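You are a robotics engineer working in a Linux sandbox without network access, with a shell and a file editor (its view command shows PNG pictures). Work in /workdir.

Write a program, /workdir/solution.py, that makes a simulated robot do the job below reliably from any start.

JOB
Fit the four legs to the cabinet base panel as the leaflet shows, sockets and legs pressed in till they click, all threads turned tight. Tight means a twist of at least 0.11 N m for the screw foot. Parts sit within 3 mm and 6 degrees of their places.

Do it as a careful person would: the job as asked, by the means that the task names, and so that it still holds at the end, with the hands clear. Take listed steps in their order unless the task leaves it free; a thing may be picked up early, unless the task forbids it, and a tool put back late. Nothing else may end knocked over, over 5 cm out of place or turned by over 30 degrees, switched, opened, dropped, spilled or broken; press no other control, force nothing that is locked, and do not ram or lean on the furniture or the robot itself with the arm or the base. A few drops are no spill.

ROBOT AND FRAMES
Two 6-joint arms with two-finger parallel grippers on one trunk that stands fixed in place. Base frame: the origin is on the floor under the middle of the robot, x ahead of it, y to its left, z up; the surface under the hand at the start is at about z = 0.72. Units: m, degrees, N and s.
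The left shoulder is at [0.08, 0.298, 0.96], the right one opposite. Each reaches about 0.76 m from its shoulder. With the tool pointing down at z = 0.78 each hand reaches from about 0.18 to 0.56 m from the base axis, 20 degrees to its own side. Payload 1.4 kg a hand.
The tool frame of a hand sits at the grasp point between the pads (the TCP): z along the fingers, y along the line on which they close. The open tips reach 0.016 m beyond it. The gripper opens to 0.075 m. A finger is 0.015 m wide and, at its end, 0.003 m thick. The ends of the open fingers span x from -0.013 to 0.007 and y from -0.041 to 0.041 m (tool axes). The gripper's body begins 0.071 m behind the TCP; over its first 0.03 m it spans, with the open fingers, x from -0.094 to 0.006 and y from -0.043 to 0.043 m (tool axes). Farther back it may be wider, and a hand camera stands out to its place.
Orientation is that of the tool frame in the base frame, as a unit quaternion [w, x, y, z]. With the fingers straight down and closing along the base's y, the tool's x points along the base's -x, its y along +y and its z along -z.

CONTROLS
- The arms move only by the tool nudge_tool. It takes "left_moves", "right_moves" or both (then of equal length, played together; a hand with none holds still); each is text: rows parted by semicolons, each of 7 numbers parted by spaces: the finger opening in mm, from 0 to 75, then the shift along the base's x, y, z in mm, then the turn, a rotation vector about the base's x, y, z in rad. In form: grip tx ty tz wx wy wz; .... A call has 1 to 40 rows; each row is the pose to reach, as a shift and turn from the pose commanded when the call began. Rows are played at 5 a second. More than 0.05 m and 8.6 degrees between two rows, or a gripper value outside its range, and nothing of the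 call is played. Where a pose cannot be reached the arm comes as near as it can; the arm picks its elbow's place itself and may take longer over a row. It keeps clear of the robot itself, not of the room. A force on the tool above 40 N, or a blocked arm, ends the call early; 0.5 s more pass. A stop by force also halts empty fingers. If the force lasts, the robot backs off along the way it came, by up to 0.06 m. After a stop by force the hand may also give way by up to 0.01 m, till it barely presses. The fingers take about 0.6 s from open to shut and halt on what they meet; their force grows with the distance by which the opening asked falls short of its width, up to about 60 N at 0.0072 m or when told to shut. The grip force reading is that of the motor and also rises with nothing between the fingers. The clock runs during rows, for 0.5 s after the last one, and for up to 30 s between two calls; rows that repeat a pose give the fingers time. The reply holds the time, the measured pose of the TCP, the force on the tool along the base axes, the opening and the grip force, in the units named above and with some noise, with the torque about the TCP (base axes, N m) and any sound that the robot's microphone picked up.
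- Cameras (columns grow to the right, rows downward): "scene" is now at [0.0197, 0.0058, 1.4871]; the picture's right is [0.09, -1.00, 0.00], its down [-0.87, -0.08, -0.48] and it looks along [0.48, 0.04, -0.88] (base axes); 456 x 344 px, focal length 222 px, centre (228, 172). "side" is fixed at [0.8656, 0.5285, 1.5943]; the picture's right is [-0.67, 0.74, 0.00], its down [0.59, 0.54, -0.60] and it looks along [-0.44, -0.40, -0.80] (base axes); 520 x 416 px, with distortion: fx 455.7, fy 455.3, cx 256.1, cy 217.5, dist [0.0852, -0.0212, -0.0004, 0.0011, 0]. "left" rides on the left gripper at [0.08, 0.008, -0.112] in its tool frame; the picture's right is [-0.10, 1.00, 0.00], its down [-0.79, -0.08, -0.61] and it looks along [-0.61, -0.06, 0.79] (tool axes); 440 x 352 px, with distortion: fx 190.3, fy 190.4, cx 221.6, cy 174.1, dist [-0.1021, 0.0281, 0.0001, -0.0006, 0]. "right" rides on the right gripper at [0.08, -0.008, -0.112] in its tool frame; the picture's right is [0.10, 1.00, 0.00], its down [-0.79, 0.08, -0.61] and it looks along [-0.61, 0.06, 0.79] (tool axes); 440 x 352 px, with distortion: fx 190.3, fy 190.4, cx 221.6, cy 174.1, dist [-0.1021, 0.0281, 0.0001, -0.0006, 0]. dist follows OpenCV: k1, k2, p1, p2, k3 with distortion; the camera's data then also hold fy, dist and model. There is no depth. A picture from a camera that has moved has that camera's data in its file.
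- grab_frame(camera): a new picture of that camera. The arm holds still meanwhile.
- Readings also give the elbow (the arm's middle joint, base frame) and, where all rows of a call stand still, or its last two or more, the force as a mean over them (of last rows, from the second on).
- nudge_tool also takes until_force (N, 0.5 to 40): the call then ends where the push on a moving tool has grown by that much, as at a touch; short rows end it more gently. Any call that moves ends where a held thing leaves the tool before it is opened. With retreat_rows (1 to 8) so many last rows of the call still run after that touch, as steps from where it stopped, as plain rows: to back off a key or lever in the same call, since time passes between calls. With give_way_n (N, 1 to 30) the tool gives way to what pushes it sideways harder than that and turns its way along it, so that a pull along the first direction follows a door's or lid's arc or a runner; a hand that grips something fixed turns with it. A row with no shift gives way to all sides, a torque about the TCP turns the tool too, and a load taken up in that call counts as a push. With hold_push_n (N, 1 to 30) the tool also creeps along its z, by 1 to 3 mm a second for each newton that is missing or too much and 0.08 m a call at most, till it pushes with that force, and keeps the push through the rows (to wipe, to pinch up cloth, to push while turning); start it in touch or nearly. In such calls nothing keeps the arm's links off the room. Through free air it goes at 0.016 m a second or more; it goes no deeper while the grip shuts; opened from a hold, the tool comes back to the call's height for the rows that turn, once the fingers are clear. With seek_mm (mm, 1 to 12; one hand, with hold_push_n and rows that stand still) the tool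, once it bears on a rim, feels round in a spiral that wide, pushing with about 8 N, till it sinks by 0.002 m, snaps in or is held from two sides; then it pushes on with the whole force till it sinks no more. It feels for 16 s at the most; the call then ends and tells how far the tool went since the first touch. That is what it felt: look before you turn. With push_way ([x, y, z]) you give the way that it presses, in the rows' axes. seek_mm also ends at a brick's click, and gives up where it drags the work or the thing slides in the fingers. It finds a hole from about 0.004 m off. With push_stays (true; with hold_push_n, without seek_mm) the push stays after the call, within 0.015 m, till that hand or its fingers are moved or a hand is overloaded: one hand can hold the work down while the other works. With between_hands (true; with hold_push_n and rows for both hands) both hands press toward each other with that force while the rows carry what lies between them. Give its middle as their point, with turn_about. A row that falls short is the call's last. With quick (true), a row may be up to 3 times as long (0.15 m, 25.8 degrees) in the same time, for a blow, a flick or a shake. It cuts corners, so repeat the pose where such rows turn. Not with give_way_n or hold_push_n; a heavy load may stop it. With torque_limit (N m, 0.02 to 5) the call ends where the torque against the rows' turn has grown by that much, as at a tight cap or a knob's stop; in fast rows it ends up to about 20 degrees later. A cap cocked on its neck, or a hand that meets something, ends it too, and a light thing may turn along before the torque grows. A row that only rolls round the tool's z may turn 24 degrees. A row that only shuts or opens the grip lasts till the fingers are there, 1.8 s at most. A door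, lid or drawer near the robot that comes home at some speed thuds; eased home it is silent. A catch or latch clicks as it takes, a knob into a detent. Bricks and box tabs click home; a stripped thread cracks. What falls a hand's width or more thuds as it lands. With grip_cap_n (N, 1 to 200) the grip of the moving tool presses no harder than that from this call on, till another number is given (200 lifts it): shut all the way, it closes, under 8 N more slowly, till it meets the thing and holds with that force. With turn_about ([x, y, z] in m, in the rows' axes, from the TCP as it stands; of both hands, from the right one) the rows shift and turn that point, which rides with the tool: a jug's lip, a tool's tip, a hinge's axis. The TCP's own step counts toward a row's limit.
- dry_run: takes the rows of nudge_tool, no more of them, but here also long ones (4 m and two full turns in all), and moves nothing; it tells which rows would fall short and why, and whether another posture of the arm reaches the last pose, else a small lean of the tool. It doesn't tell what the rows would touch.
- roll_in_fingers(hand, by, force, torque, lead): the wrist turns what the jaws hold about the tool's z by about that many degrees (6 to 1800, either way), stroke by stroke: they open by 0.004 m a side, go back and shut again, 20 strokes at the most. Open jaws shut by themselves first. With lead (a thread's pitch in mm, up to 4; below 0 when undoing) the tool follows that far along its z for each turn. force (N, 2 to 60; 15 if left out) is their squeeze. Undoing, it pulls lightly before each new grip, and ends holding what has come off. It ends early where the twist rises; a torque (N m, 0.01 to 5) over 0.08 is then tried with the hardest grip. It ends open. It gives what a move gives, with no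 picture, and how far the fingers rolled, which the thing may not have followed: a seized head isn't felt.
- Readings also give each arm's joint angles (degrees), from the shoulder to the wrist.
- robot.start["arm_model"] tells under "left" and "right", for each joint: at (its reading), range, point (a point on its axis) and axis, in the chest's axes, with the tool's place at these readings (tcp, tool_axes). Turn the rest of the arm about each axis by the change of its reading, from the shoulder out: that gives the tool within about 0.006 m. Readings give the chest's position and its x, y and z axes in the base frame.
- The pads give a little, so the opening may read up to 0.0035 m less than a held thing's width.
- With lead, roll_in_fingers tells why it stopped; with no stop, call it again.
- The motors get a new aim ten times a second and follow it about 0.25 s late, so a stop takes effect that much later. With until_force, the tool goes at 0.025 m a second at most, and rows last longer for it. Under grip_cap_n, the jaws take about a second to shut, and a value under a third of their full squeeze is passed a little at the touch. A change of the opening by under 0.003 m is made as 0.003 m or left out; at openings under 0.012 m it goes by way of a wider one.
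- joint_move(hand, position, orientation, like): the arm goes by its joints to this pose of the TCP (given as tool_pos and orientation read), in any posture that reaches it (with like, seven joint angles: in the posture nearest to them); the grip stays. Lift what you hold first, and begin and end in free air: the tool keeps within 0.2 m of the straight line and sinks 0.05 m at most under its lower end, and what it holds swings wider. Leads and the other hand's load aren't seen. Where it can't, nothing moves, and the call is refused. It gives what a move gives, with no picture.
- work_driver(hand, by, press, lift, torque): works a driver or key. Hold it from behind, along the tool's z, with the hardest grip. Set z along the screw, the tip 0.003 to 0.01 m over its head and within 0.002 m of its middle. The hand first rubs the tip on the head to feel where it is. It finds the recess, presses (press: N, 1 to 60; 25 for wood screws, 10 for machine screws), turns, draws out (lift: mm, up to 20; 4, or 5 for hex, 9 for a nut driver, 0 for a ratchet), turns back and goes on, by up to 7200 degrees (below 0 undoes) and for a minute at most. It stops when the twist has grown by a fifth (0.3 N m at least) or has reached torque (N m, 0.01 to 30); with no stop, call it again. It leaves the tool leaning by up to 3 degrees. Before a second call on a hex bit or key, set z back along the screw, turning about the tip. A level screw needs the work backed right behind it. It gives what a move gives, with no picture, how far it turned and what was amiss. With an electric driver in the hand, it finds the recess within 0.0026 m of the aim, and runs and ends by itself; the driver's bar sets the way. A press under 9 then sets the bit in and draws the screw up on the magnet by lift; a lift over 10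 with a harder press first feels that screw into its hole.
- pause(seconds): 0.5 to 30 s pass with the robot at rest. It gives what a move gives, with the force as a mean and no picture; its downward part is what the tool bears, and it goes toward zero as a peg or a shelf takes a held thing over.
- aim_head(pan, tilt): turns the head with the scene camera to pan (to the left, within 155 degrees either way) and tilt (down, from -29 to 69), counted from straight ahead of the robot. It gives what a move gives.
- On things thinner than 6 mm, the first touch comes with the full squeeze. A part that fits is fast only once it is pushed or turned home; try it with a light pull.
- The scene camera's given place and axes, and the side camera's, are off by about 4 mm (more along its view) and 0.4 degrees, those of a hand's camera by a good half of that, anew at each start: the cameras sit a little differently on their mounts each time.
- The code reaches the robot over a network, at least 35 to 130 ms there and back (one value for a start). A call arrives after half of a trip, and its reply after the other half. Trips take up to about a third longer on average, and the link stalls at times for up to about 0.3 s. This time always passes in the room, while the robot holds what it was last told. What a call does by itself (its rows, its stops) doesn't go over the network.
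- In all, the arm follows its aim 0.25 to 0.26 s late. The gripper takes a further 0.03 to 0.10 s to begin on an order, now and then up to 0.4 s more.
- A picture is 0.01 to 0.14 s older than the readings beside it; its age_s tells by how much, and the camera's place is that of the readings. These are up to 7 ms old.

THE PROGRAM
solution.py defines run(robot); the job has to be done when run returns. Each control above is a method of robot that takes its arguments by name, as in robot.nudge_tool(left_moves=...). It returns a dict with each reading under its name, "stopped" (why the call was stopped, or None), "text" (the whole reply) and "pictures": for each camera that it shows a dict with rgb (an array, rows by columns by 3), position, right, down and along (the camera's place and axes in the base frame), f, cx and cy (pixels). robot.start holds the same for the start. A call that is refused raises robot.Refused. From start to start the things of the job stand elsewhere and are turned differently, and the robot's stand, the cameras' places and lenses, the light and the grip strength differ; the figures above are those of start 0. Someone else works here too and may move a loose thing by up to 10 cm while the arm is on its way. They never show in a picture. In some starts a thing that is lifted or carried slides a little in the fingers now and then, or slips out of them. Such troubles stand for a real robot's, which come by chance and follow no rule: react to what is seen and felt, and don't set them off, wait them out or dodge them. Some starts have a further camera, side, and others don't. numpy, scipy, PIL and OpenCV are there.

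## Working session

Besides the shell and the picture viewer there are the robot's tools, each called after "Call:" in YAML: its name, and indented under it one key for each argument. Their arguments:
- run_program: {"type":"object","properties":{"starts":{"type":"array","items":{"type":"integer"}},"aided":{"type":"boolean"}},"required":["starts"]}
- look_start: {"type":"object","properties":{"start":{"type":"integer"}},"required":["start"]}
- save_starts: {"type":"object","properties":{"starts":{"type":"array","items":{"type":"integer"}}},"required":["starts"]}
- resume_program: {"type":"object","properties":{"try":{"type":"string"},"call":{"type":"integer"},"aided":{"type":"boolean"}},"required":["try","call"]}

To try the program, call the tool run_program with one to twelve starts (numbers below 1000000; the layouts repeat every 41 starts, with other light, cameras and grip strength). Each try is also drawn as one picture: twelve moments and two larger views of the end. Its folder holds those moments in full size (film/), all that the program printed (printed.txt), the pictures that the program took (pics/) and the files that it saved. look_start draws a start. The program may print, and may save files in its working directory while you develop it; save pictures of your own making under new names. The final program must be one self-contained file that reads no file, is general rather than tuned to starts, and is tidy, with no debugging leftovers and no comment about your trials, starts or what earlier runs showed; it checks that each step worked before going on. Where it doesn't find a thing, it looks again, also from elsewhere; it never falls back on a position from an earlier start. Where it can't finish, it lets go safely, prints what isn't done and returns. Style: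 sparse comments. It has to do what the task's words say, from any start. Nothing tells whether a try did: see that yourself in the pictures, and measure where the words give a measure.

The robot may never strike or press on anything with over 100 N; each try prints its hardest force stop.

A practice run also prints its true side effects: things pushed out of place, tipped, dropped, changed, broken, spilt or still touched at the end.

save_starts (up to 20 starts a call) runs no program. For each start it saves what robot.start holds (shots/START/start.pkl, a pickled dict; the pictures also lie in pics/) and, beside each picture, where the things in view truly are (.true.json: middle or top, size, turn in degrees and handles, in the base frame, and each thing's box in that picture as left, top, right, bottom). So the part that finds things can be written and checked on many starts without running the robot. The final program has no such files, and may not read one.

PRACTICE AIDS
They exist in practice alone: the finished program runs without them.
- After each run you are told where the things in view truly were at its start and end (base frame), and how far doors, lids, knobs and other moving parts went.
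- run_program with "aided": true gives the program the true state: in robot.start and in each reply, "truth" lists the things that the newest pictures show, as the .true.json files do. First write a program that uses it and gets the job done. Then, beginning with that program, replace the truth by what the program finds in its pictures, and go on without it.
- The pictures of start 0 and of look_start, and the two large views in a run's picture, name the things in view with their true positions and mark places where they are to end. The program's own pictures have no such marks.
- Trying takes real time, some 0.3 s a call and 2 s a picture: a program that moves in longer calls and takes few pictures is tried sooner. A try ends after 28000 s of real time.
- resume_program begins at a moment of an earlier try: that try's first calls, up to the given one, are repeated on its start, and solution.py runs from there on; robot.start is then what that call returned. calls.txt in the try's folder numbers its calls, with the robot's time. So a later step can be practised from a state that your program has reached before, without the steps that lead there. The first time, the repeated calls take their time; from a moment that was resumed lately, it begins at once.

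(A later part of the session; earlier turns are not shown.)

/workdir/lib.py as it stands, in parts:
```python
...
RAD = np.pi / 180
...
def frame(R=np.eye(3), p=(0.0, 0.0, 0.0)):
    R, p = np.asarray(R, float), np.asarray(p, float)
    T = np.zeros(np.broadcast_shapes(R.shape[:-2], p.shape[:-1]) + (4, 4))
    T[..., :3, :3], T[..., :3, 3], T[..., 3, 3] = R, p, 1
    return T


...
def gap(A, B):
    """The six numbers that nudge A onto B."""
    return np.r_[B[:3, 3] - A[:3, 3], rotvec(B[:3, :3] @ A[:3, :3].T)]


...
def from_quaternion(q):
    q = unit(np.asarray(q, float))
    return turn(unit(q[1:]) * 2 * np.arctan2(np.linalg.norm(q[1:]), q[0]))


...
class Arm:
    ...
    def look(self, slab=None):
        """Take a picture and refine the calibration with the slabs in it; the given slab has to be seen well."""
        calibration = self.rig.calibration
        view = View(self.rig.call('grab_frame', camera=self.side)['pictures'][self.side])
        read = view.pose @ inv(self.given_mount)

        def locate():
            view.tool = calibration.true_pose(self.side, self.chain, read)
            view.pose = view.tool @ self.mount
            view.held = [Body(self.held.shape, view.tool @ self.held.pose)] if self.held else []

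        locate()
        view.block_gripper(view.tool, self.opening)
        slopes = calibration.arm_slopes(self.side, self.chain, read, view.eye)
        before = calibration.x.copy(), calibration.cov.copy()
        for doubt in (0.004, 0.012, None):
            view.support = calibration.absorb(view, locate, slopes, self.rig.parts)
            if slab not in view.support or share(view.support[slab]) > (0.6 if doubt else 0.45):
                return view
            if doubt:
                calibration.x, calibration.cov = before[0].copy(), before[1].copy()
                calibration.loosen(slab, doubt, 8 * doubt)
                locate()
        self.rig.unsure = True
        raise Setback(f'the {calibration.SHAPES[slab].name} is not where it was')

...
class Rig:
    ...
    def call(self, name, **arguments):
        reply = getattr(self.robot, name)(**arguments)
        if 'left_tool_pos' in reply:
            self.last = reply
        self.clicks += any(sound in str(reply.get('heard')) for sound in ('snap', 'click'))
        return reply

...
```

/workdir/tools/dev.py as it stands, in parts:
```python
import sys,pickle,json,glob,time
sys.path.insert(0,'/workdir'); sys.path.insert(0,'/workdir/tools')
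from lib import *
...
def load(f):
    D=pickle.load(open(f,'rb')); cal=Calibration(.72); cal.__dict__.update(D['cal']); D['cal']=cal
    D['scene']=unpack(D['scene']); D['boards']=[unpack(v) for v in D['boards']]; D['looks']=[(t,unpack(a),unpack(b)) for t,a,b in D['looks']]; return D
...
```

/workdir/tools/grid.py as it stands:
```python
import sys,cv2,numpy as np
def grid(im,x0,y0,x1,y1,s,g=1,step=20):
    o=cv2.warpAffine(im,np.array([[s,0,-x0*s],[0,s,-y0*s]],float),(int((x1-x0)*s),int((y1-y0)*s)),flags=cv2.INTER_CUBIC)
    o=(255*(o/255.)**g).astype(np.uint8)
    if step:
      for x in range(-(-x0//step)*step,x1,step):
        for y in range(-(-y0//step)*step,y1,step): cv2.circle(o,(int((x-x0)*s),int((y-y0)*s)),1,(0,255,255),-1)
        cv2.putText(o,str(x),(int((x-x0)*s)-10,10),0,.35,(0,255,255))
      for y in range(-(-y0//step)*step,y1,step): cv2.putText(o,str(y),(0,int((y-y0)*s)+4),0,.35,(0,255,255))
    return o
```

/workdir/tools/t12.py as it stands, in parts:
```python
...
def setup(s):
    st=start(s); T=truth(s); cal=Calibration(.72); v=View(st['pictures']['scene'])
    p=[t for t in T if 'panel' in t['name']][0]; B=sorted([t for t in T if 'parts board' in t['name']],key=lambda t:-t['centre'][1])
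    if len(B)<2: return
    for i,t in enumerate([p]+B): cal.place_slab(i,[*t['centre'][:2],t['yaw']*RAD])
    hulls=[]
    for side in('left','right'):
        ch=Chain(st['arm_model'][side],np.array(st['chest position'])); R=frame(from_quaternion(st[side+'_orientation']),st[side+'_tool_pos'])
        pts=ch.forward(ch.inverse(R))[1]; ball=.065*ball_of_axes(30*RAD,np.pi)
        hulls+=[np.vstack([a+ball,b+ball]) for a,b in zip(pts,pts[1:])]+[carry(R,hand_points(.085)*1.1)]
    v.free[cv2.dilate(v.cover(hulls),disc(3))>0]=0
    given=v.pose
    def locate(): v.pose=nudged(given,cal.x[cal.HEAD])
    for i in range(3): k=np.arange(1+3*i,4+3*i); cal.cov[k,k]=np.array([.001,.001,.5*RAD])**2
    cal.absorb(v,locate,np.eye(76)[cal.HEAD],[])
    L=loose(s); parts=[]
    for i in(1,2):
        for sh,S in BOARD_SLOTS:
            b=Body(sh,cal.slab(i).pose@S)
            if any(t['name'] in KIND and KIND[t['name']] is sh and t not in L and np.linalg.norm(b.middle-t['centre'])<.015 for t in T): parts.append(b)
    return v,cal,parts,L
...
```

```bash
cd /workdir && cut -c1-230 runs/015_start0/dev.txt | head -150
```

```text
0 0s -- state 0 real 0
4 7s overview 0:0.96/251 1:0.82/166 2:0.77/166 missing ['socket', 'leg', 'foot']
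8 17s places 1 llsff 0:0.82/166 1:0.81/138 2:0.80/83
14 30s places 2 llsff 0:0.97/128 2:0.81/125
20 42s inspect [0.405, 0.265, 0.742] socket[0.416, 0.265, 0.739]/0 0.73 TRUE[-0.7  0.9  0.2] tilt 0 est 0.1
27 64s inspect [0.439, -0.076, 0.756] socket[0.456, -0.076, 0.757]/0 0.85 TRUE[ 0.1 -0.1  0.2] tilt 0 est 0.4
27 64s -- state 27 real 59
27 64s PLAN right socket[0.597, -0.201, 0.756]/1 -> 0 socket[0.609, -0.075, 0.747]/0 cost 1.72 pitch 35 tool tilts [35, 35] cpu 3.3
29 74s   confirm 0.86/127 [ 1.9  1.  -0.1 -0.2  0.4  0.9] TRUE[0.2 0.3 0.2] tilt 0 est 0.3
35 79s   look 0:0.95/36 2:0.56/65
35 79s   confirm 0.81/113 [-0.3  0.   0.2  0.1 -0.1  0.2] TRUE[ 0.6  0.3 -0. ] tilt 0 est 0.4
40 84s   in hand 0.75/91 [-0.8 -0.3 -0.7 -0.1 -0.3  0. ] w 40.6 0:0.93/33 2:0.80/105 TRUE[ 1.3  0.7 -0.4] tilt 0 est 0.7
42 88s   in hand 0.80/92 [-0.1 -0.1  0.4  0.1  0.2 -0.1] w 40.6 0:0.97/148 1:0.91/128 2:0.77/16 TRUE[-0.6 -0.8 -0.5] tilt 1 est 0.7
44 90s   in hand 0.78/92 [-0.1  0.   0.2  0.1 -0.   0.1] w 40.6 0:0.95/134 1:0.86/124 2:0.85/18 TRUE[-0.2 -0.4 -1. ] tilt 1 est 0.4
49 96s   push 4  [ 0.1 -0.3 13. ] -> [ 0.2  0.2  0.8  0.2 -0.1 -0.3] F [-0.4  0.3  7.2]
50 98s   ! {'hold_push_n': 18, 'push_way': [0, 0, -1]} None snap [-11.6, -3.8, 19.0]
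50 98s   push 18  [0.2 0.2 0.8] -> [-0.5  0.3 -2.8  0.4  0.1  0.1] F [-11.6  -3.8  19. ]
53 102s -- state 53 real 105
53 102s PLAN left socket[0.562, 0.313, 0.756]/1 -> 2 socket[0.61, 0.186, 0.747]/0 cost 1.07 pitch 25 tool tilts [26, 25] cpu 2.5
57 116s   confirm 0.77/134 [ 1.  -0.6 -0.5 -0.8  0.2  0. ] TRUE[-1.2 -0.   0.4] tilt 0 est 0.1
61 119s   confirm 0.67/121 [ 0.1  0.5 -0.2 -0.3  0.1  0.3] TRUE[-1.3 -0.5  0.6] tilt 0 est 0.5
64 122s   in hand 0.66/95 [-0.2 -0.1 -0.   0.3  0.1  0.4] w 40.3 0:0.99/32 1:0.93/118 TRUE[-0.5 -1.2  0.9] tilt 0 est 0.7
66 126s   in hand 0.77/95 [-0.2  0.1  0.4 -0.2  0.1 -0.5] w 40.3 0:0.96/85 1:0.79/27 2:0.91/44 TRUE[-2.   0.5  1.2] tilt 0 est 0.5
68 127s   in hand 0.74/96 [-0.  -0.   0.2 -0.   0.2 -0.1] w 40.3 0:0.97/65 1:0.76/25 2:0.88/40 TRUE[-2.2 -0.   0.8] tilt 1 est 0.3
73 133s   push 4  [-1.4 -0.1 11.2] -> [ 1.3 -0.3 -1.3  0.1 -0.5  0.2] F [-4.6  1.1  6.6]
74 136s   ! {'hold_push_n': 18, 'push_way': [0, 0, -1]} None snap [-10.0, 2.3, 18.4]
74 136s   push 18  [ 1.3 -0.3 -1.3] -> [ 1.  -0.6 -5.  -0.  -0.4  0.1] F [-10.    2.3  18.4]
77 139s -- state 77 real 146
77 139s PLAN right socket[0.459, -0.076, 0.756]/0 -> 1 socket[0.488, -0.075, 0.747]/0 cost 0.11 pitch 10 tool tilts [10, 10] cpu 1.6
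82 152s   confirm 0.86/132 [ 0.   0.5  0.1 -0.3 -0.  -0.2] TRUE[ 0.  -1.1  0. ] tilt 0 est 0.3
86 156s   confirm 0.82/127 [-0.3  0.1  0.2 -0.3  0.2 -0. ] TRUE[ 0.2 -1.1 -0.2] tilt 0 est 0.3
89 158s   in hand 0.81/86 [ 0.2 -0.2 -0.1  0.1 -0.1 -0. ] w 39.2 0:1.00/59 2:0.96/30 TRUE[ 0.4 -0.4 -0.3] tilt 0 est 0.3
92 165s   in hand 0.79/86 [ 0.1 -0.  -0.  -0.   0.1 -0.1] w 39.2 0:0.98/94 2:0.96/25 TRUE[-0.3 -1.9 -0.2] tilt 1 est 0.2
94 166s   in hand 0.78/86 [ 0.1 -0.  -0.1  0.   0.2  0.2] w 39.2 0:0.98/80 2:0.94/22 TRUE[ 0.3 -2.  -0.2] tilt 0 est 0.1
99 172s   push 4  [-0.1  0.1 13.9] -> [0.5 0.3 0.5 0.1 0.1 0.1] F [1.2 1.5 6.9]
100 175s   ! {'hold_push_n': 18, 'push_way': [0, 0, -1]} None snap [-5.5, -3.2, 18.7]
100 175s   push 18  [0.5 0.3 0.5] -> [-0.5  0.5 -2.5 -0.1  0.4 -0.1] F [-5.5 -3.2 18.7]
103 178s -- state 103 real 185
103 178s PLAN left socket[0.416, 0.265, 0.738]/0 -> 3 socket[0.487, 0.185, 0.747]/0 cost 0.02 pitch 5 tool tilts [5, 5] cpu 0.6
107 188s   confirm 0.70/146 [ 1.1  1.   0.   0.2 -0.2  0.1] TRUE[-2.1 -0.4  0.2] tilt 0 est 0.4
114 194s   confirm 0.71/127 [ 0.1  0.3 -0.1 -0.1 -0.1  0.5] TRUE[-2.2 -0.8  0.4] tilt 0 est 0.4
118 198s   in hand 0.64/98 [-1.2 -0.1 -0.4  0.1  0.5 -0.5] w 39.2 0:0.97/70 1:0.99/31 TRUE[-1.1 -1.8  0.5] tilt 1 est 0.6
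120 200s   in hand 0.67/97 [-0.4 -0.1  0.9  0.1  0.2  0.7] w 39.2 0:0.99/83 1:0.97/89 TRUE[-1.4 -1.5  1.4] tilt 0 est 0.2
122 201s   in hand 0.70/96 [-0.2 -0.   0.3  0.1  0.3  0. ] w 39.2 0:0.99/78 1:0.98/75 TRUE[-1.7 -0.9  1.6] tilt 0 est 0.5
127 207s   push 4  [-0.1 -0.1 12.9] -> [ 0.6  0.1 -0.6  0.2 -0.1  0.1] F [-0.9  1.1  4.7]
128 210s   ! {'hold_push_n': 18, 'push_way': [0, 0, -1]} None snap [-5.7, 3.6, 19.6]
128 210s   push 18  [ 0.6  0.1 -0.6] -> [ 0.2  0.4 -3.5  0.1  0.2 -0. ] F [-5.7  3.6 19.6]
131 213s -- state 131 real 221
131 213s PLAN right leg[0.589, -0.375, 0.767]/1 -> 0 leg[0.612, -0.075, 0.785]/0 cost 1.19 pitch 35 tool tilts [34, 35] cpu 3.3
134 224s   confirm 0.87/87 [-0.1 -2.2 -0.3 -0.3 -0.4  0. ] TRUE[ 0.9  0.9 -0.1] tilt 0 est 0.1
139 229s   confirm 0.90/86 [ 0.4  0.  -0.1 -0.2 -0.2 -0. ] TRUE[0.4 1.1 0. ] tilt 0 est 0.2
142 231s   in hand 0.86/83 [-0.  -0.1 -0.7  0.1 -1.8 -0.1] w 31.1 2:0.88/35 TRUE[0.3 1.7 0.3] tilt 0 est 1.8
144 235s   in hand 0.83/83 [-0.7 -0.1  0.1  0.   1.1 -0. ] w 31.1 0:0.99/71 1:0.99/33 2:0.88/24 TRUE[-1.4 -0.2 -0.2] tilt 2 est 1.2
146 236s   in hand 0.84/83 [-0.3 -0.1  0.3 -0.1  0.2  0.1] w 31.1 0:0.99/71 1:0.97/29 2:0.80/31 TRUE[-2.  -1.1 -0. ] tilt 1 est 0.6
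151 243s   push 4  [-0.4 -0.5 25.7] -> [ 1.9  0.3  0.5  0.4 -0.8  0.3] F [2.  1.9 6. ]
152 245s   push 18  [1.9 0.3 0.5] -> [ 1.2 -0.1 -2.4  0.4 -0.6  0.2] F [-5.7 -2.2 18.2]
153 248s   ! {'hold_push_n': 30, 'push_way': [0, 0, -1]} None snap [-11.5, -4.7, 28.2]
153 248s   push 30  [ 1.2 -0.1 -2.4] -> [ 5.5  2.  -6.6  0.6 -1.9  0.7] F [-11.5  -4.7  28.2]
156 251s -- state 156 real 268
156 251s PLAN left leg[0.564, 0.487, 0.767]/1 -> 2 leg[0.611, 0.185, 0.785]/0 cost 0.81 pitch 25 tool tilts [24, 25] cpu 2.1
160 263s   confirm 0.78/86 [-1.1  0.7 -0.2 -0.1  0.4  0.1] TRUE[ 1.1 -1.9 -0.1] tilt 0 est 1.0
167 269s   confirm 0.73/86 [ 1.3  0.4 -0.5 -0.   0.2 -0. ] TRUE[ 0.  -2.3  0.4] tilt 0 est 1.2
171 273s   in hand 0.71/80 [ 0.  -0.1 -0.5  0.  -1.7  0. ] w 30.8 1:0.97/46 TRUE[ 0.2 -3.4 -0.2] tilt 1 est 0.2
173 276s   in hand 0.74/80 [-0.1 -0.2  0.1 -0.1  0.3  0.1] w 30.8 0:0.98/71 1:0.91/33 TRUE[-3.  -0.2  1. ] tilt 1 est 0.7
175 277s   in hand 0.77/80 [-0.1 -0.   0.1 -0.   0.1  0. ] w 30.8 0:0.94/69 1:0.85/31 TRUE[-3.6 -0.6  2. ] tilt 0 est 0.2
180 283s   push 4  [ 0.2 -0.  27. ] -> [ 1.6 -0.8 -1.1 -0.1 -0.3  0.2] F [ 1.9 -0.7  5.3]
181 286s   ! {'hold_push_n': 18, 'push_way': [0, 0, -1]} None snap [-4.9, 0.3, 17.7]
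181 286s   push 18  [ 1.6 -0.8 -1.1] -> [ 1.4 -0.7 -5.1 -0.1 -0.6  0.2] F [-4.9  0.3 17.7]
184 289s -- state 184 real 310
184 289s PLAN right leg[0.51, -0.372, 0.767]/0 -> 1 leg[0.495, -0.074, 0.786]/0 cost 0.21 pitch 10 tool tilts [10, 10] cpu 1.2
188 300s   confirm 0.87/82 [ 0.  -0.8 -0.1 -0.4  0.4  0. ] TRUE[-1.4 -0.3  0. ] tilt 0 est 1.0
191 303s   confirm 0.91/84 [ 0.  -0.   0.   0.7 -0.3 -0. ] TRUE[-2. -1.  0.] tilt 0 est 0.3
198 309s   in hand 0.86/73 [-0.3 -0.4 -1.3 -0.5 -1.5  0.1] w 31.5 0:0.99/100 1:0.95/153 2:0.96/112 TRUE[-2.2 -2.8 -0.5] tilt 1 est 1.0
200 312s   in hand 0.83/73 [-0.3  0.   0.4  0.   0.2 -0. ] w 31.5 0:0.99/126 1:0.99/160 2:0.85/89 TRUE[-0.9 -0.5  0.1] tilt 1 est 0.2
202 313s   in hand 0.83/74 [-0.4  0.1  0.7  0.   0.2 -0. ] w 31.5 0:0.99/133 1:0.98/154 2:0.84/87 TRUE[-1.6 -1.9  0.3] tilt 1 est 0.3
207 320s   push 4  [-0.2  0.6 27.2] -> [-1.6 -0.5 22.1 -0.1  0.2  0. ] F [3.  2.  7.7]
208 336s   push 10 {'seek_mm': 4} [-1.6 -0.5 22.1] -> [-1.7 -0.2 21.5  0.   0.1 -0.6] F [-3.4 -2.1  7.8]
210 337s   in hand 0.83/74 [-0.5  0.   0.4  0.1  0.5 -0. ] w 31.5 0:0.99/133 1:0.98/151 2:0.85/88 TRUE[-2.4 -1.7  0.9] tilt 1 est 0.8
212 338s   in hand 0.85/74 [-0.2 -0.   0.2  0.   0.1 -0. ] w 31.5 0:0.99/132 1:0.97/149 2:0.83/86 TRUE[-2.7 -1.4  1.2] tilt 1 est 0.3
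217 345s   push 4  [ 1.   0.6 27.7] -> [ 1.2  0.   5.2  0.1 -0.3 -0. ] F [1.5 0.9 1.2]
218 347s   ! {'hold_push_n': 18, 'push_way': [0, 0, -1]} None snap [2.9, 2.3, 18.1]
218 347s   push 18  [1.2 0.  5.2] -> [ 0.8 -0.8 -4.   0.2 -0.3  0. ] F [ 2.9  2.3 18.1]
221 351s -- state 221 real 388
221 351s PLAN left leg[0.484, 0.487, 0.768]/0 -> 3 leg[0.49, 0.185, 0.786]/0 cost 0.10 pitch 10 tool tilts [10, 10] cpu 0.4
225 360s   confirm 0.86/83 [-0.9  0.2 -0.2  0.2  0.9  0. ] TRUE[ 1.   0.5 -0.3] tilt 0 est 1.3
231 365s   confirm 0.74/85 [ 0.7 -0.7 -0.3 -0.2  0.5  0. ] TRUE[1.3 1.4 0. ] tilt 0 est 1.7
236 369s   in hand 0.67/74 [ 0.1 -0.2 -0.1 -0.1 -2.1  0. ] w 31.1 0:0.99/62 1:0.96/136 TRUE[-0.2  1.2  0.1] tilt 0 est 0.2
238 372s   look 0:0.98/121 1:0.93/62 2:0.50/11
238 372s   in hand 0.77/75 [-0.5  0.   1.1  0.1  0.3 -0. ] w 31.1 0:0.98/121 1:0.93/62 2:0.50/11 TRUE[-1.4  1.7  1.8] tilt 0 est 0.2
240 373s   in hand 0.79/75 [-0.4  0.   0.4  0.1  0.1 -0. ] w 31.1 0:0.98/113 1:0.91/60 TRUE[-1.2  1.8  2.9] tilt 0 est 0.1
244 379s   push 4  [ 0.3 -0.2 26.1] -> [ 1.  -1.4  4.  -0.4  0.1  0. ] F [-1.1  0.   0.4]
245 382s   ! {'hold_push_n': 18, 'push_way': [0, 0, -1]} None snap [3.3, -0.8, 17.8]
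245 382s   push 18  [ 1.  -1.4  4. ] -> [ 0.3 -0.6 -4.2 -0.3 -0.1  0. ] F [ 3.3 -0.8 17.8]
248 385s -- state 248 real 424
248 385s PLAN right foot[0.594, -0.289, 0.744]/0 -> 0 foot[0.619, -0.072, 0.834]/0 cost 2.12 pitch 40 tool tilts [40, 40] cpu 2.8
253 401s   confirm 0.84/63 [-0.4 -1.8  0.1  0.5 -0.   0.1] TRUE[ 0.2  1.3 -0.3] tilt 0 est 0.3
257 405s   confirm 0.80/57 [-1.1 -3.  -0.   0.1 -0.   0.3] TRUE[ 1.1  4.3 -0.4] tilt 0 est 0.4
264 411s   in hand 0.71/60 [-0.7 -0.2 -1.   0.1  0.4 -0. ] w 45.5 0:0.93/70 2:0.89/93 TRUE[ 1.5  4.1 -1.6] tilt 1 est 0.9
266 414s   in hand 0.71/59 [-0.1 -0.1 -0.2  0.1  0.4 -0. ] w 45.5 0:0.95/63 1:1.00/24 TRUE[ 4.3  2.  -1.5] tilt 1 est 1.1
268 415s   in hand 0.69/59 [ 0.1  0.  -0.1  0.1 -0.   0.2] w 45.5 0:0.81/65 1:0.96/20 TRUE[ 4.9  0.9 -2. ] tilt 1 est 0.2
270 419s   push 4  [ 0.1  0.2 14.2] -> [ 4.   1.9 11.5  0.2 -1.3 -0.2] F [-3.9 -1.8  5. ]
271 436s   push 10 {'seek_mm': 4} [ 4.   1.9 11.5] -> [ 5.  -0.7  9.6  3.1 -7.3 -0.6] F [4.6 1.4 8.7]
273 437s   look 0:0.93/66 1:0.99/26 2:0.54/11
273 437s   in hand 0.69/56 [0.  0.  0.  0.  0.9 0.1] w 45.5 0:0.93/66 1:0.99/26 2:0.54/11 TRUE[ 3.8  2.2 -1.7] tilt 4 est 3.4
275 438s   in hand 0.67/58 [-0.   0.  -0.1 -0.1  0.3 -0. ] w 45.5 0:0.92/69 1:0.99/30 2:0.67/14 TRUE[ 4.   1.6 -1.1] tilt 2 est 2.3
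280 444s   push 4  [-0.3  0.5 14.2] -> [ 4.6  2.1 11.9  0.5 -1.7 -0.1] F [-0.4 -0.3  5.4]
281 460s   push 10 {'seek_mm': 6} [ 4.6  2.1 11.9] -> [ 3.  -4.   8.3  4.2 -8.3  0.5] F [-2.   0.7 10.1]
283 461s   look 0:0.92/65 1:0.98/27 2:0.45/9
283 461s   in hand 0.72/54 [-0.  -0.1 -0.1 -0.1  1.1 -0.1] w 45.5 0:0.92/65 1:0.98/27 2:0.45/9 TRUE[ 3.9  1.9 -0.7] tilt 6 est 5.1
285 462s   in hand 0.69/55 [ 0.1  0.1  0.  -0.1 -0.1  0.2] w 45.5 0:0.91/66 1:0.99/26 2:0.68/14 TRUE[ 4.2  2.6 -1.6] tilt 2 est 2.0
290 468s   push 4  [-0.1 -1.8 13.8] -> [ 4.6 -0.1 11.6  0.2 -1.4  0.1] F [-2.6 -1.7  6.2]
291 485s   push 10 {'seek_mm': 8} [ 4.6 -0.1 11.6] -> [ 1.5 -2.9  8.2  3.1 -8.4  0.2] F [-2.7 -1.9 10.1]
292 486s SETBACK Setback('the foot did not go in')
293 488s -- state 293 real 571
295 493s   in hand 0.72/59 [ 0.1 -0.   0.1 -0.   0.5  0.2] w 45.8 0:0.98/52 1:0.86/63 TRUE[-0.8  2.5 -0.8] tilt 2 est 0.7
297 497s   push 2  [ 0.1 -0.6  4.2] -> [ 2.4  4.1  0.6  0.9 -0.6  0.3] F [-0.1 -0.8  4.2]
306 514s inspect [0.335, 0.115, 0.742] foot[0.339, 0.122, 0.735]/1 0.91 TRUE[-1.5  0.7  2.1] tilt 0 est 0.9
306 514s -- state 306 real 596
308 519s overview 0:0.97/175 1:0.99/166 2:0.94/166 missing []
308 519s -- state 308 real 600
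308 519s PLAN right foot[0.339, 0.122, 0.735]/1 -> 0 foot[0.617, -0.077, 0.834]/0 cost 1.43 pitch 35 tool tilts [34, 35] cpu 3.2
311 529s   confirm 0.72/78 [-1.   0.8  0.4  2.1 -1.2  0.2] TRUE[-1.  -1.5  1.7] tilt 0 est 1.6
314 532s   confirm 0.64/77 [ 0.   0.   0.4  1.  -0.4  0.1] TRUE[-1.1 -1.8  1.4] tilt 0 est 2.6
319 536s   in hand 0.66/60 [ 0.  -0.  -0.   0.   0.8 -0.1] w 45.8 0:0.98/65 1:0.91/65 TRUE[-0.8 -3.3  1. ] tilt 0 est 1.7
321 540s   in hand 0.60/59 [-0.5 -0.1 -0.5  0.1  1.9  0.1] w 45.8 0:0.97/66 1:0.96/37 TRUE[-0.7 -1.1 -0.3] tilt 2 est 1.9
323 542s   in hand 0.63/59 [ 0.6  0.   0.5 -0.1 -1.8  0. ] w 45.8 0:0.96/68 1:0.98/26 2:0.68/14 TRUE[-1.1 -1.7  0.6] tilt 0 est 1.3
328 548s   push 4  [ 0.2  0.4 13.7] -> [ 0.3  0.9 -1.6 -0.  -0.2  0.2] F [-2.7 -1.2  5.7]
331 551s -- state 331 real 637
331 551s STROKE right [ 55. 130. 115.]
334 557s   ! {'until_force': 12} stopped in row 6 (right hand): the force on the tool changed by as much as was asked; the commanded pose now l None [-0.2, 0.6, 0.5]
336 557s   look 0:0.98/75 1:0.59/64
341 566s   twist 0 + 114.4 False M [0.12 0.13 0.05] F [-6.7 -4.2  1.5] w 45.8 panel [555.8  51.9  90.7] [(0.833, 44.0, 0)]
344 571s   look 0:0.62/74 1:0.39/55
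348 579s   twist 114 + 114.0 False M [0.03 0.1  0.13] F [-8.2 -5.8  0.5] w 46.5 panel [554.5  51.2  90.9] [(0.832, -70.0, 0)]
351 584s   look 0:0.77/70 1:0.46/58
357 594s   twist 228 + 114.1 False M [-0.02  0.23  0.1 ] F [-0.4  0.9  3.7] w 46.9 panel [555.3  51.6  91.6] [(0.832, 176.0, 0)]
360 598s SETBACK Setback('the panel is not where it was')
361 602s -- state 361 real 688
364 609s overview 0:0.97/175 1:0.99/166 2:0.94/166 missing []
364 609s -- state 364 real 693
364 609s STROKE right [ 50. 125. 110.]
368 619s   ! {'until_force': 12} stopped in row 5 (right hand): the force on the tool changed by as much as was asked; the commanded pose now l None [-3.8, -1.3, -0.5]
371 625s   twist 342 + 109.4 False M [-0.07  0.26  0.1 ] F [11.5  8.5  0. ] w 45.8 panel [554.5  51.1  91.2] [(0.831, 68.0, 0)]
378 638s   twist 452 + 108.4 False M [-0.19  0.31  0.12] F [4.3 4.5 0.8] w 45.8 panel [549.6  47.7  90.4] [(0.83, -42.0, 0)]
387 652s   twist 560 + 109.8 False M [-0.11 -0.05  0.05] F [-11.3  -8.9   0. ] w 46.5 panel [550.4  47.9  90. ] [(0.829, -151.0, 0)]
396 665s   twist 670 + 109.3 False M [0.08 0.11 0.07] F [ 1.5  0.6 -0.4] w 45.5 panel [550.3  47.7  90. ] [(0.828, 100.0, 0)]
402 677s   twist 779 + 109.4 False M [0.08 0.16 0.06] F [2.6 2.9 2.9] w 46.5 panel [551.6  47.8  90.3] [(0.827, -10.0, 0)]
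411 692s   twist 889 + 109.5 False M [-0.02  0.09  0.03] F [ 1.3  1.  -0.4] w 46.5 panel [552.3  47.7  90.5] [(0.826, -119.0, 0)]
421 709s   ! {'torque_limit': 0.2} stopped in row 4 (right hand): the torque grew by the amount asked; the commanded pose is now the measured one None [4.8, 4.5, 0.5]
421 709s   twist 998 + 84.2 True M [-0.01  0.08 -0.13] F [4.8 4.5 0.5] w 46.2 panel [552.6  47.5  90.5] [(0.825, 162.0, 0)]
```

```bash
cd /workdir; ls runs/015_start0 | grep -v -e view_ -e state_
```

```text
calls.txt
dev.txt
film
film.png
log.pkl
pics
printed.txt
solution.py
```

```bash
cd /workdir && cat > tools/t13.py <<'EOF'
import sys; sys.path.insert(0,'/workdir/tools')
from dev import *
L=pickle.load(open(glob.glob(f'/workdir/runs/{sys.argv[1]}*/log.pkl')[0],'rb'))
a,b=int(sys.argv[2]),int(sys.argv[3])
prev=None
for i,(n,k,o) in enumerate(L):
    if not isinstance(o,dict): continue
    if prev is not None and a<=i<=b:
        for s in('left','right'):
            A=frame(from_quaternion(prev[s+'_orientation']),prev[s+'_tool_pos']) if s+'_tool_pos' in prev else None
            if A is None or s+'_tool_pos' not in o: continue
            B=frame(from_quaternion(o[s+'_orientation']),o[s+'_tool_pos'])
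            d=gap(A,B)*np.repeat([1000,1/RAD],3)
            if s+'_moves' in k:
                rows=np.array([[float(x) for x in r.split()] for r in k[s+'_moves'].split(';')])
                c=rows[-1,1:]*np.repeat([1,1/RAD],3)
                print(i,f"{o['time_s']:.1f}",s[0],len(rows),'g%.0f'%rows[-1,0],'cmd',c.round(1),'got-cmd',(d-c).round(1),{x:y for x,y in k.items() if 'moves' not in x} or '')
            elif n=='grab_frame' and k['camera']==s: print(i,'   look drift',d.round(1))
    if 'left_tool_pos' in o: prev=o
EOF
python3 tools/t13.py 015 27 128
```

```text
28 73.8 r 6 g57 cmd [ 129.7 -116.7  -35.6  -17.7  -14.5   17.1] got-cmd [-2.  -0.1 -0.2  0.1  0.2 -0.5] 
30 74.9 r 2 g57 cmd [  3.5   4.  -14.5  -0.6   0.3   1.5] got-cmd [ 1.1 -0.4 -0.2  0.  -0.1  0.1] 
31 76.5 r 5 g57 cmd [ -1.1   0.3 -24.8  -0.    0.1  -0.1] got-cmd [ 1.   0.5  0.9 -0.1 -0.2  0.2] {'until_force': 12}
32 77.2 r 1 g57 cmd [-1.1 -0.6 -0.9  0.1  0.2 -0.2] got-cmd [ 0.3  0.  -1.1 -0.1 -0.2  0.2] 
33 78.0 r 1 g57 cmd [-0.3 -0.   1.1  0.1  0.2 -0.2] got-cmd [-0.4 -0.8  0.9 -0.1  0.3 -0.2] 
34 78.7 r 1 g57 cmd [ 0.4  0.7 -0.9  0.1 -0.3  0.2] got-cmd [ 0.1  0.5 -0.2 -0.1  0.3 -0.1] 
36 80.8 r 1 g57 cmd [-0.3  0.   0.5  0.2 -0.4  0.3] got-cmd [-0.  -0.2 -1.1 -0.2 -0.   0.1] 
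37 81.5 r 1 g57 cmd [ 0.   0.2  1.1  0.2  0.  -0.1] got-cmd [-0.  -0.2 -0.9 -0.2 -0.1  0.2] 
38 83.0 r 1 g0 cmd [0. 0. 0. 0. 0. 0.] got-cmd [-0.6  0.7  0.6  0.3 -0.1 -0. ] {'grip_cap_n': 200}
39 84.4 r 4 g0 cmd [-0.  0. 45.  0. -0.  0.] got-cmd [ 0.  -0.4 -1.   0.   0.1 -0. ] 
41 88.3 r 16 g0 cmd [ 17.4 115.7 -19.3   3.9   1.5  92.6] got-cmd [ 0.4 -0.9  1.5 -0.1 -0.  -0.3] 
43 89.6 r 3 g0 cmd [ -0.5   1.1 -22.2   0.7  -0.    0.5] got-cmd [-0.1  0.   0.8 -0.1  0.4 -0. ] 
45 90.6 r 1 g0 cmd [ 0.7 -1.4 -2.7  0.2 -0.4  0. ] got-cmd [-1.   0.9 -1.5  0.1 -0.1  0.2] 
46 91.4 r 1 g0 cmd [ 1.  -0.9  1.5 -0.1  0.1 -0.2] got-cmd [ 1.1  0.6  0.4  0.2 -0.3  0.2] 
47 92.3 r 1 g0 cmd [-1.1 -0.6 -0.4 -0.2  0.3 -0.2] got-cmd [-0.8 -0.6 -1.   0.1  0.2  0.1] 
48 93.1 r 1 g0 cmd [ 0.8  0.6  1.  -0.1 -0.2 -0.1] got-cmd [ 0.1 -0.3 -0.4  0.1 -0.1 -0.3] 
49 95.9 r 11 g0 cmd [0. 0. 0. 0. 0. 0.] got-cmd [  0.1   0.5 -12.2   0.1   0.    0. ] {'hold_push_n': 4, 'push_way': [0, 0, -1]}
50 98.4 r 10 g0 cmd [0. 0. 0. 0. 0. 0.] got-cmd [-0.7  0.2 -3.6  0.2  0.2  0.3] {'hold_push_n': 18, 'push_way': [0, 0, -1]}
51 99.4 r 2 g0 cmd [0. 0. 1. 0. 0. 0.] got-cmd [ 0.  0. -1.  0.  0.  0.] 
52 100.3 r 1 g57 cmd [0. 0. 0. 0. 0. 0.] got-cmd [-1.8  3.1  0.2  0.4  0.5 -0.2] 
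53 101.7 r 4 g57 cmd [ 0.5 -0.5 45.   0.  -0.  -0. ] got-cmd [  2.5  -2.2 -12.9  -0.6  -0.5  -0. ] 
54 108.8 r 20 g57 cmd [-218.6 -414.7  156.5   -2.7   22.2  -66.8] got-cmd [ 3.4 -2.1  0.9 -0.4 -0.2  0.2] 
55 111.3 r 10 g57 cmd [-280.2   26.9   61.5    7.7   14.5  -50.6] got-cmd [-0.9  0.4  0.6  0.1  0.2 -0.2] 
56 115.5 l 18 g57 cmd [ 437.9 -172.4 -192.3   25.7   -4.4   -0.2] got-cmd [-0.7  0.4 -1.3 -0.1  0.3  0.2] 
58 116.6 l 2 g57 cmd [  2.9  -0.5 -13.7  -0.7  -0.1  -0.2] got-cmd [ 1.1  0.6  1.3  0.4 -0.4  0.1] 
59 118.4 l 6 g57 cmd [ -1.2  -0.5 -26.3  -0.4   0.4  -0.1] got-cmd [ 0.2  0.1  0.8 -0.  -0.   0. ] {'until_force': 12}
60 119.2 l 1 g57 cmd [-0.3 -0.2 -0.8  0.   0.  -0.1] got-cmd [-0.2 -0.4 -0.1 -0.  -0.   0.1] 
62 120.8 l 1 g0 cmd [0. 0. 0. 0. 0. 0.] got-cmd [-0.2 -0.3  0.3  0.1  0.1 -0.1] {'grip_cap_n': 200}
63 122.1 l 4 g0 cmd [ 0.1 -0.1 45.  -0.  -0.   0. ] got-cmd [-1.4  0.6 -3.9 -0.   0.3  0. ] 
65 126.0 l 16 g0 cmd [  43.3 -119.8  -14.3   -3.7   -3.1  -89.8] got-cmd [ 1.   0.4  2.8 -0.2  0.4  0.3] 
67 127.3 l 3 g0 cmd [ -2.1  -2.3 -22.6  -0.3  -0.4  -0.9] got-cmd [ 0.1 -0.5  0.1 -0.4 -0.1  0. ] 
69 128.2 l 1 g0 cmd [-0.2  0.9 -1.8  0.3 -0.  -0.2] got-cmd [-0.3  0.2  0.7 -0.1  0.1 -0. ] 
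70 129.0 l 1 g0 cmd [ 0.3 -0.1 -0.8  0.1 -0.1  0. ] got-cmd [ 0.5 -0.5 -0.   0.1 -0.3 -0.3] 
71 129.7 l 1 g0 cmd [-0.5  0.5  0.  -0.1  0.3  0.3] got-cmd [-0.3  0.1 -0.7  0.1  0.2  0.1] 
72 130.5 l 1 g0 cmd [ 0.3 -0.1  0.7 -0.1 -0.2 -0.1] got-cmd [-1.4 -0.1 -2.2  0.1 -0.   0.1] 
73 133.2 l 11 g0 cmd [0. 0. 0. 0. 0. 0.] got-cmd [  2.8  -0.2 -12.7   0.   -0.5   0. ] {'hold_push_n': 4, 'push_way': [0, 0, -1]}
74 135.8 l 10 g0 cmd [0. 0. 0. 0. 0. 0.] got-cmd [-0.3 -0.2 -3.6 -0.1  0.1 -0. ] {'hold_push_n': 18, 'push_way': [0, 0, -1]}
75 136.8 l 2 g0 cmd [0. 0. 1. 0. 0. 0.] got-cmd [ 0.  -0.1 -0.6  0.  -0.1 -0.1] 
76 137.7 l 1 g57 cmd [0. 0. 0. 0. 0. 0.] got-cmd [ 2.1  4.8  0.2  0.6 -0.2  0.1] 
77 139.1 l 4 g57 cmd [-0.2 -0.7 45.   0.  -0.  -0. ] got-cmd [ -3.5  -3.  -14.6  -0.2   0.9  -0.1] 
78 145.2 l 20 g57 cmd [-376.7  339.9  193.8   -6.5   21.    70.4] got-cmd [ 1.8 -1.3  2.2 -0.3 -0.6 -0.1] 
79 146.6 l 4 g57 cmd [-103.8  -44.9   19.4   -4.8    3.6   18.7] got-cmd [-0.3 -0.6 -0.2 -0.2  0.   0.1] 
80 151.2 r 20 g57 cmd [ 344.6  379.4 -185.2  -11.5   -2.9   18.4] got-cmd [-1.   0.4 -0.3  0.3  0.2  0. ] 
81 151.9 r 1 g57 cmd [-2.4 14.7 -5.5 -0.3 -0.6  0.4] got-cmd [ 0.4 -0.5  0.5 -0.2  0.   0.2] 
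83 153.0 r 2 g57 cmd [ -0.5   1.5 -15.6   0.   -0.   -0.3] got-cmd [-0.3 -0.4  0.5 -0.  -0.  -0.1] 
84 154.8 r 6 g57 cmd [  0.5   0.5 -25.5   0.    0.    0.1] got-cmd [-0.3  0.9 -0.1 -0.  -0.  -0.1] {'until_force': 12}
85 155.6 r 1 g57 cmd [ 0.3 -0.9  0.1 -0.   0.   0.1] got-cmd [-0.   0.1  0.3  0.  -0.  -0.2] 
87 157.2 r 1 g0 cmd [0. 0. 0. 0. 0. 0.] got-cmd [ 0.  -0.2 -0.1  0.   0.1 -0. ] {'grip_cap_n': 200}
88 158.5 r 4 g0 cmd [-0.1 -0.  45.1  0.  -0.   0. ] got-cmd [ 0.1  0.3 -2.  -0.   0.   0. ] 
90 163.2 r 20 g0 cmd [  6.9 -18.8   6.9   7.1   7.  107.8] got-cmd [-0.5 -0.1  1.  -0.  -0.   0.2] 
91 165.0 r 6 g0 cmd [ 29.1  12.4 -25.1   5.2  -2.6  33.6] got-cmd [-0.1 -0.9 -0.4 -0.   0.  -0.3] 
93 166.1 r 2 g0 cmd [  0.8   2.1 -19.9   0.1  -0.1   0.3] got-cmd [0.2 0.4 1.2 0.1 0.2 0.1] 
95 166.9 r 1 g0 cmd [-0.8  0.  -3.8  0.1 -0.1  0.1] got-cmd [ 0.8  0.5 -0.2  0.   0.  -0.1] 
96 167.7 r 1 g0 cmd [-0.8 -0.5  0.2 -0.  -0.   0.1] got-cmd [-1.1 -0.6 -1.8 -0.2  0.2  0.2] 
97 168.6 r 1 g0 cmd [ 1.1  0.6  1.8  0.1 -0.2 -0.2] got-cmd [ 0.5  0.5  0.8  0.2 -0.3  0.1] 
98 169.3 r 1 g0 cmd [-0.4 -0.6 -0.8 -0.2  0.3 -0.1] got-cmd [-0.1  0.1  0.4  0.2 -0.3  0.1] 
99 172.1 r 11 g0 cmd [0. 0. 0. 0. 0. 0.] got-cmd [  0.6   0.2 -13.3  -0.1   0.4  -0. ] {'hold_push_n': 4, 'push_way': [0, 0, -1]}
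100 174.6 r 10 g0 cmd [0. 0. 0. 0. 0. 0.] got-cmd [-1.   0.1 -2.9 -0.3  0.2 -0.1] {'hold_push_n': 18, 'push_way': [0, 0, -1]}
101 175.6 r 2 g0 cmd [0. 0. 1. 0. 0. 0.] got-cmd [-0.3  0.1 -0.9  0.1 -0.1  0.1] 
102 176.5 r 1 g57 cmd [0. 0. 0. 0. 0. 0.] got-cmd [-0.7 -1.  -7.4 -0.2  0.2  0. ] 
103 177.9 r 4 g57 cmd [ 0.4 -0.1 45.1  0.  -0.  -0. ] got-cmd [ 1.  -0.4 -5.7  0.1 -0.2 -0.1] 
104 183.0 r 20 g57 cmd [-272.2 -417.5  190.9   -6.3   10.7 -124.9] got-cmd [ 1.2  0.9  1.5  0.2 -0.4 -0. ] 
105 184.8 r 6 g57 cmd [-105.5   25.5   18.1    0.2    2.9  -34.4] got-cmd [-0.7  0.9 -0.4  0.1 -0.   0.1] 
106 188.1 l 14 g57 cmd [ 290.9 -218.7 -205.8    6.     1.3   -7.4] got-cmd [-1.3 -0.2  1.  -0.2  0.1 -0.2] 
108 189.2 l 2 g57 cmd [  1.8   0.7 -16.2   0.3  -0.3   0.2] got-cmd [ 0.8 -0.4  0.4  0.1  0.2  0.1] 
109 191.0 l 6 g57 cmd [ -0.9   0.4 -25.4  -0.1  -0.2  -0.1] got-cmd [ 0.1  0.7 -0.6  0.2  0.2  0.3] {'until_force': 12}
110 191.7 l 1 g57 cmd [-0.1 -0.6  0.6 -0.1 -0.2 -0.3] got-cmd [-0.4  0.3 -1.6 -0.  -0.1 -0.2] 
111 192.5 l 1 g57 cmd [ 0.4 -0.3  1.6  0.   0.1  0.2] got-cmd [-0.5 -0.3  0.5 -0.1 -0.3 -0.3] 
112 193.2 l 1 g57 cmd [ 0.5  0.3 -0.5  0.1  0.3  0.3] got-cmd [ 0.4  0.7  0.3  0.  -0.4  0. ] 
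113 194.0 l 1 g57 cmd [-0.4 -0.7 -0.3 -0.   0.4 -0. ] got-cmd [-0.2  0.2  0.6  0.5  0.2  0. ] 
115 194.9 l 1 g57 cmd [ 0.3 -1.  -0.6 -0.6 -0.2  0.3] got-cmd [-0.3  0.4  0.1 -0.   0.3  0.1] 
116 196.3 l 1 g0 cmd [0. 0. 0. 0. 0. 0.] got-cmd [ 0.4 -0.5 -0.2 -0.2  0.1  0.1] {'grip_cap_n': 200}
117 197.7 l 4 g0 cmd [ 0.4  0.  45.  -0.  -0.   0. ] got-cmd [-0.2 -0.2 -1.9  0.   0.   0. ] 
119 199.9 l 7 g0 cmd [ 66.5 -78.9   1.6  -0.7  -1.  -33.4] got-cmd [ 1.   0.2  1.6  0.  -0.1  0.5] 
121 201.2 l 3 g0 cmd [ -1.5  -0.6 -21.2   0.2   0.    0.1] got-cmd [-0.7  0.4  0.  -0.2  0.1 -0.3] 
123 202.1 l 1 g0 cmd [ 0.2 -1.  -2.2  0.4 -0.3  0.4] got-cmd [ 0.4 -0.2  0.2 -0.  -0.2 -0.4] 
124 202.8 l 1 g0 cmd [-0.4  0.3 -0.2  0.   0.2  0.4] got-cmd [-1.1  0.1 -0.8  0.   0.1 -0. ] 
125 203.6 l 1 g0 cmd [ 1.1 -0.1  0.8 -0.  -0.1  0. ] got-cmd [ 0.9  0.2  0.8 -0.1 -0.2  0.1] 
126 204.3 l 1 g0 cmd [-0.9 -0.2 -0.8  0.1  0.2 -0.1] got-cmd [-0.1 -0.1 -0.5 -0.1 -0.1  0.1] 
127 207.1 l 11 g0 cmd [0. 0. 0. 0. 0. 0.] got-cmd [  0.6   0.3 -13.5   0.3  -0.    0. ] {'hold_push_n': 4, 'push_way': [0, 0, -1]}
128 209.6 l 10 g0 cmd [0. 0. 0. 0. 0. 0.] got-cmd [-0.4  0.3 -2.8 -0.1  0.3 -0.1] {'hold_push_n': 18, 'push_way': [0, 0, -1]}
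```

```bash
cd /workdir && cat > tools/t14.py <<'EOF'
import sys; sys.path.insert(0,'/workdir/tools')
from dev import *
X=[];Y=[];Pv=[]
for run in sys.argv[1:]:
  L=pickle.load(open(glob.glob(f'/workdir/runs/{run}*/log.pkl')[0],'rb'))
  prev=None; last=None
  for i,(n,k,o) in enumerate(L):
    if not isinstance(o,dict): continue
    if prev is not None:
        for s in('left','right'):
            if s+'_moves' in k:
                A=frame(from_quaternion(prev[s+'_orientation']),prev[s+'_tool_pos']); B=frame(from_quaternion(o[s+'_orientation']),o[s+'_tool_pos'])
                d=gap(A,B)*np.repeat([1000,1/RAD],3)
                rows=np.array([[float(x) for x in r.split()] for r in k[s+'_moves'].split(';')])
                c=rows[-1,1:]*np.repeat([1,1/RAD],3)
                if len(k)==1 and len(rows)==1 and 0.2<np.linalg.norm(c[:3])<3 and last is not None and np.abs(d-c).max()<3: X.append(np.r_[c,last]); Y.append(d)
                last=np.r_[d-c] if len(k)==1 else None
    if 'left_tool_pos' in o: prev=o
X=np.array(X);Y=np.array(Y); print(len(X))
for j in range(6):
    A=X[:,[j,j+6]]; w=np.linalg.lstsq(A,Y[:,j],rcond=None)[0]; w1=np.linalg.lstsq(A[:,:1],Y[:,j],rcond=None)[0]
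    print(j,w,np.std(Y[:,j]-A@w).round(2),w1,np.std(Y[:,j]-A[:,:1]@w1).round(2),np.std(X[:,j]).round(2))
print(L[46][2]['text'])
EOF
python3 tools/t14.py 015
```

```text
170
0 [ 0.96 -0.38] 0.56 [1.29] 0.58 0.69
1 [ 0.54 -0.54] 0.45 [0.95] 0.49 0.72
2 [ 0.97 -0.15] 0.98 [1.11] 0.99 1.16
3 [0.93 0.15] 0.15 [0.82] 0.15 0.21
4 [ 0.89 -0.13] 0.21 [0.95] 0.21 0.24
5 [1.02 0.12] 0.16 [1.01] 0.16 1.7
time_s: 91.4
left_tool_pos: [0.1166, 0.4777, 0.9986]
left_orientation: [-0.006, -0.588, 0.808, -0.033]
left_contact_force: [0.2, 0.8, -0.3]
left_moment: [-0.01, -0.01, 0.0]
left_gripper_width: 0.0749
left_grasp_force: 0.1
left_joint angles: [-74.1, -6.4, 0.0, 107.0, 82.3, 87.5, -2.0]
left_elbow: [0.0571, 0.291, 1.2219]
right_tool_pos: [0.6042, -0.0882, 0.7686]
right_orientation: [0.26, -0.429, 0.856, 0.129]
right_contact_force: [-3.0, -1.3, -0.2]
right_moment: [0.01, -0.03, -0.05]
right_gripper_width: 0.0406
right_grasp_force: 60.0
right_joint angles: [18.1, 65.5, 0.0, 55.1, 30.6, 71.5, -30.3]
right_elbow: [0.3072, -0.219, 1.0692]
right joints allow a turn about the tool's z of: [150.0, -80.0]
chest position: [-0.0, -0.0, 0.96]
chest axes: [[1.0, 0.0, 0.0], [0.0, 1.0, 0.0], [0.0, 0.0, 1.0]]
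head pan, tilt: [-0.1, 59.9]
```

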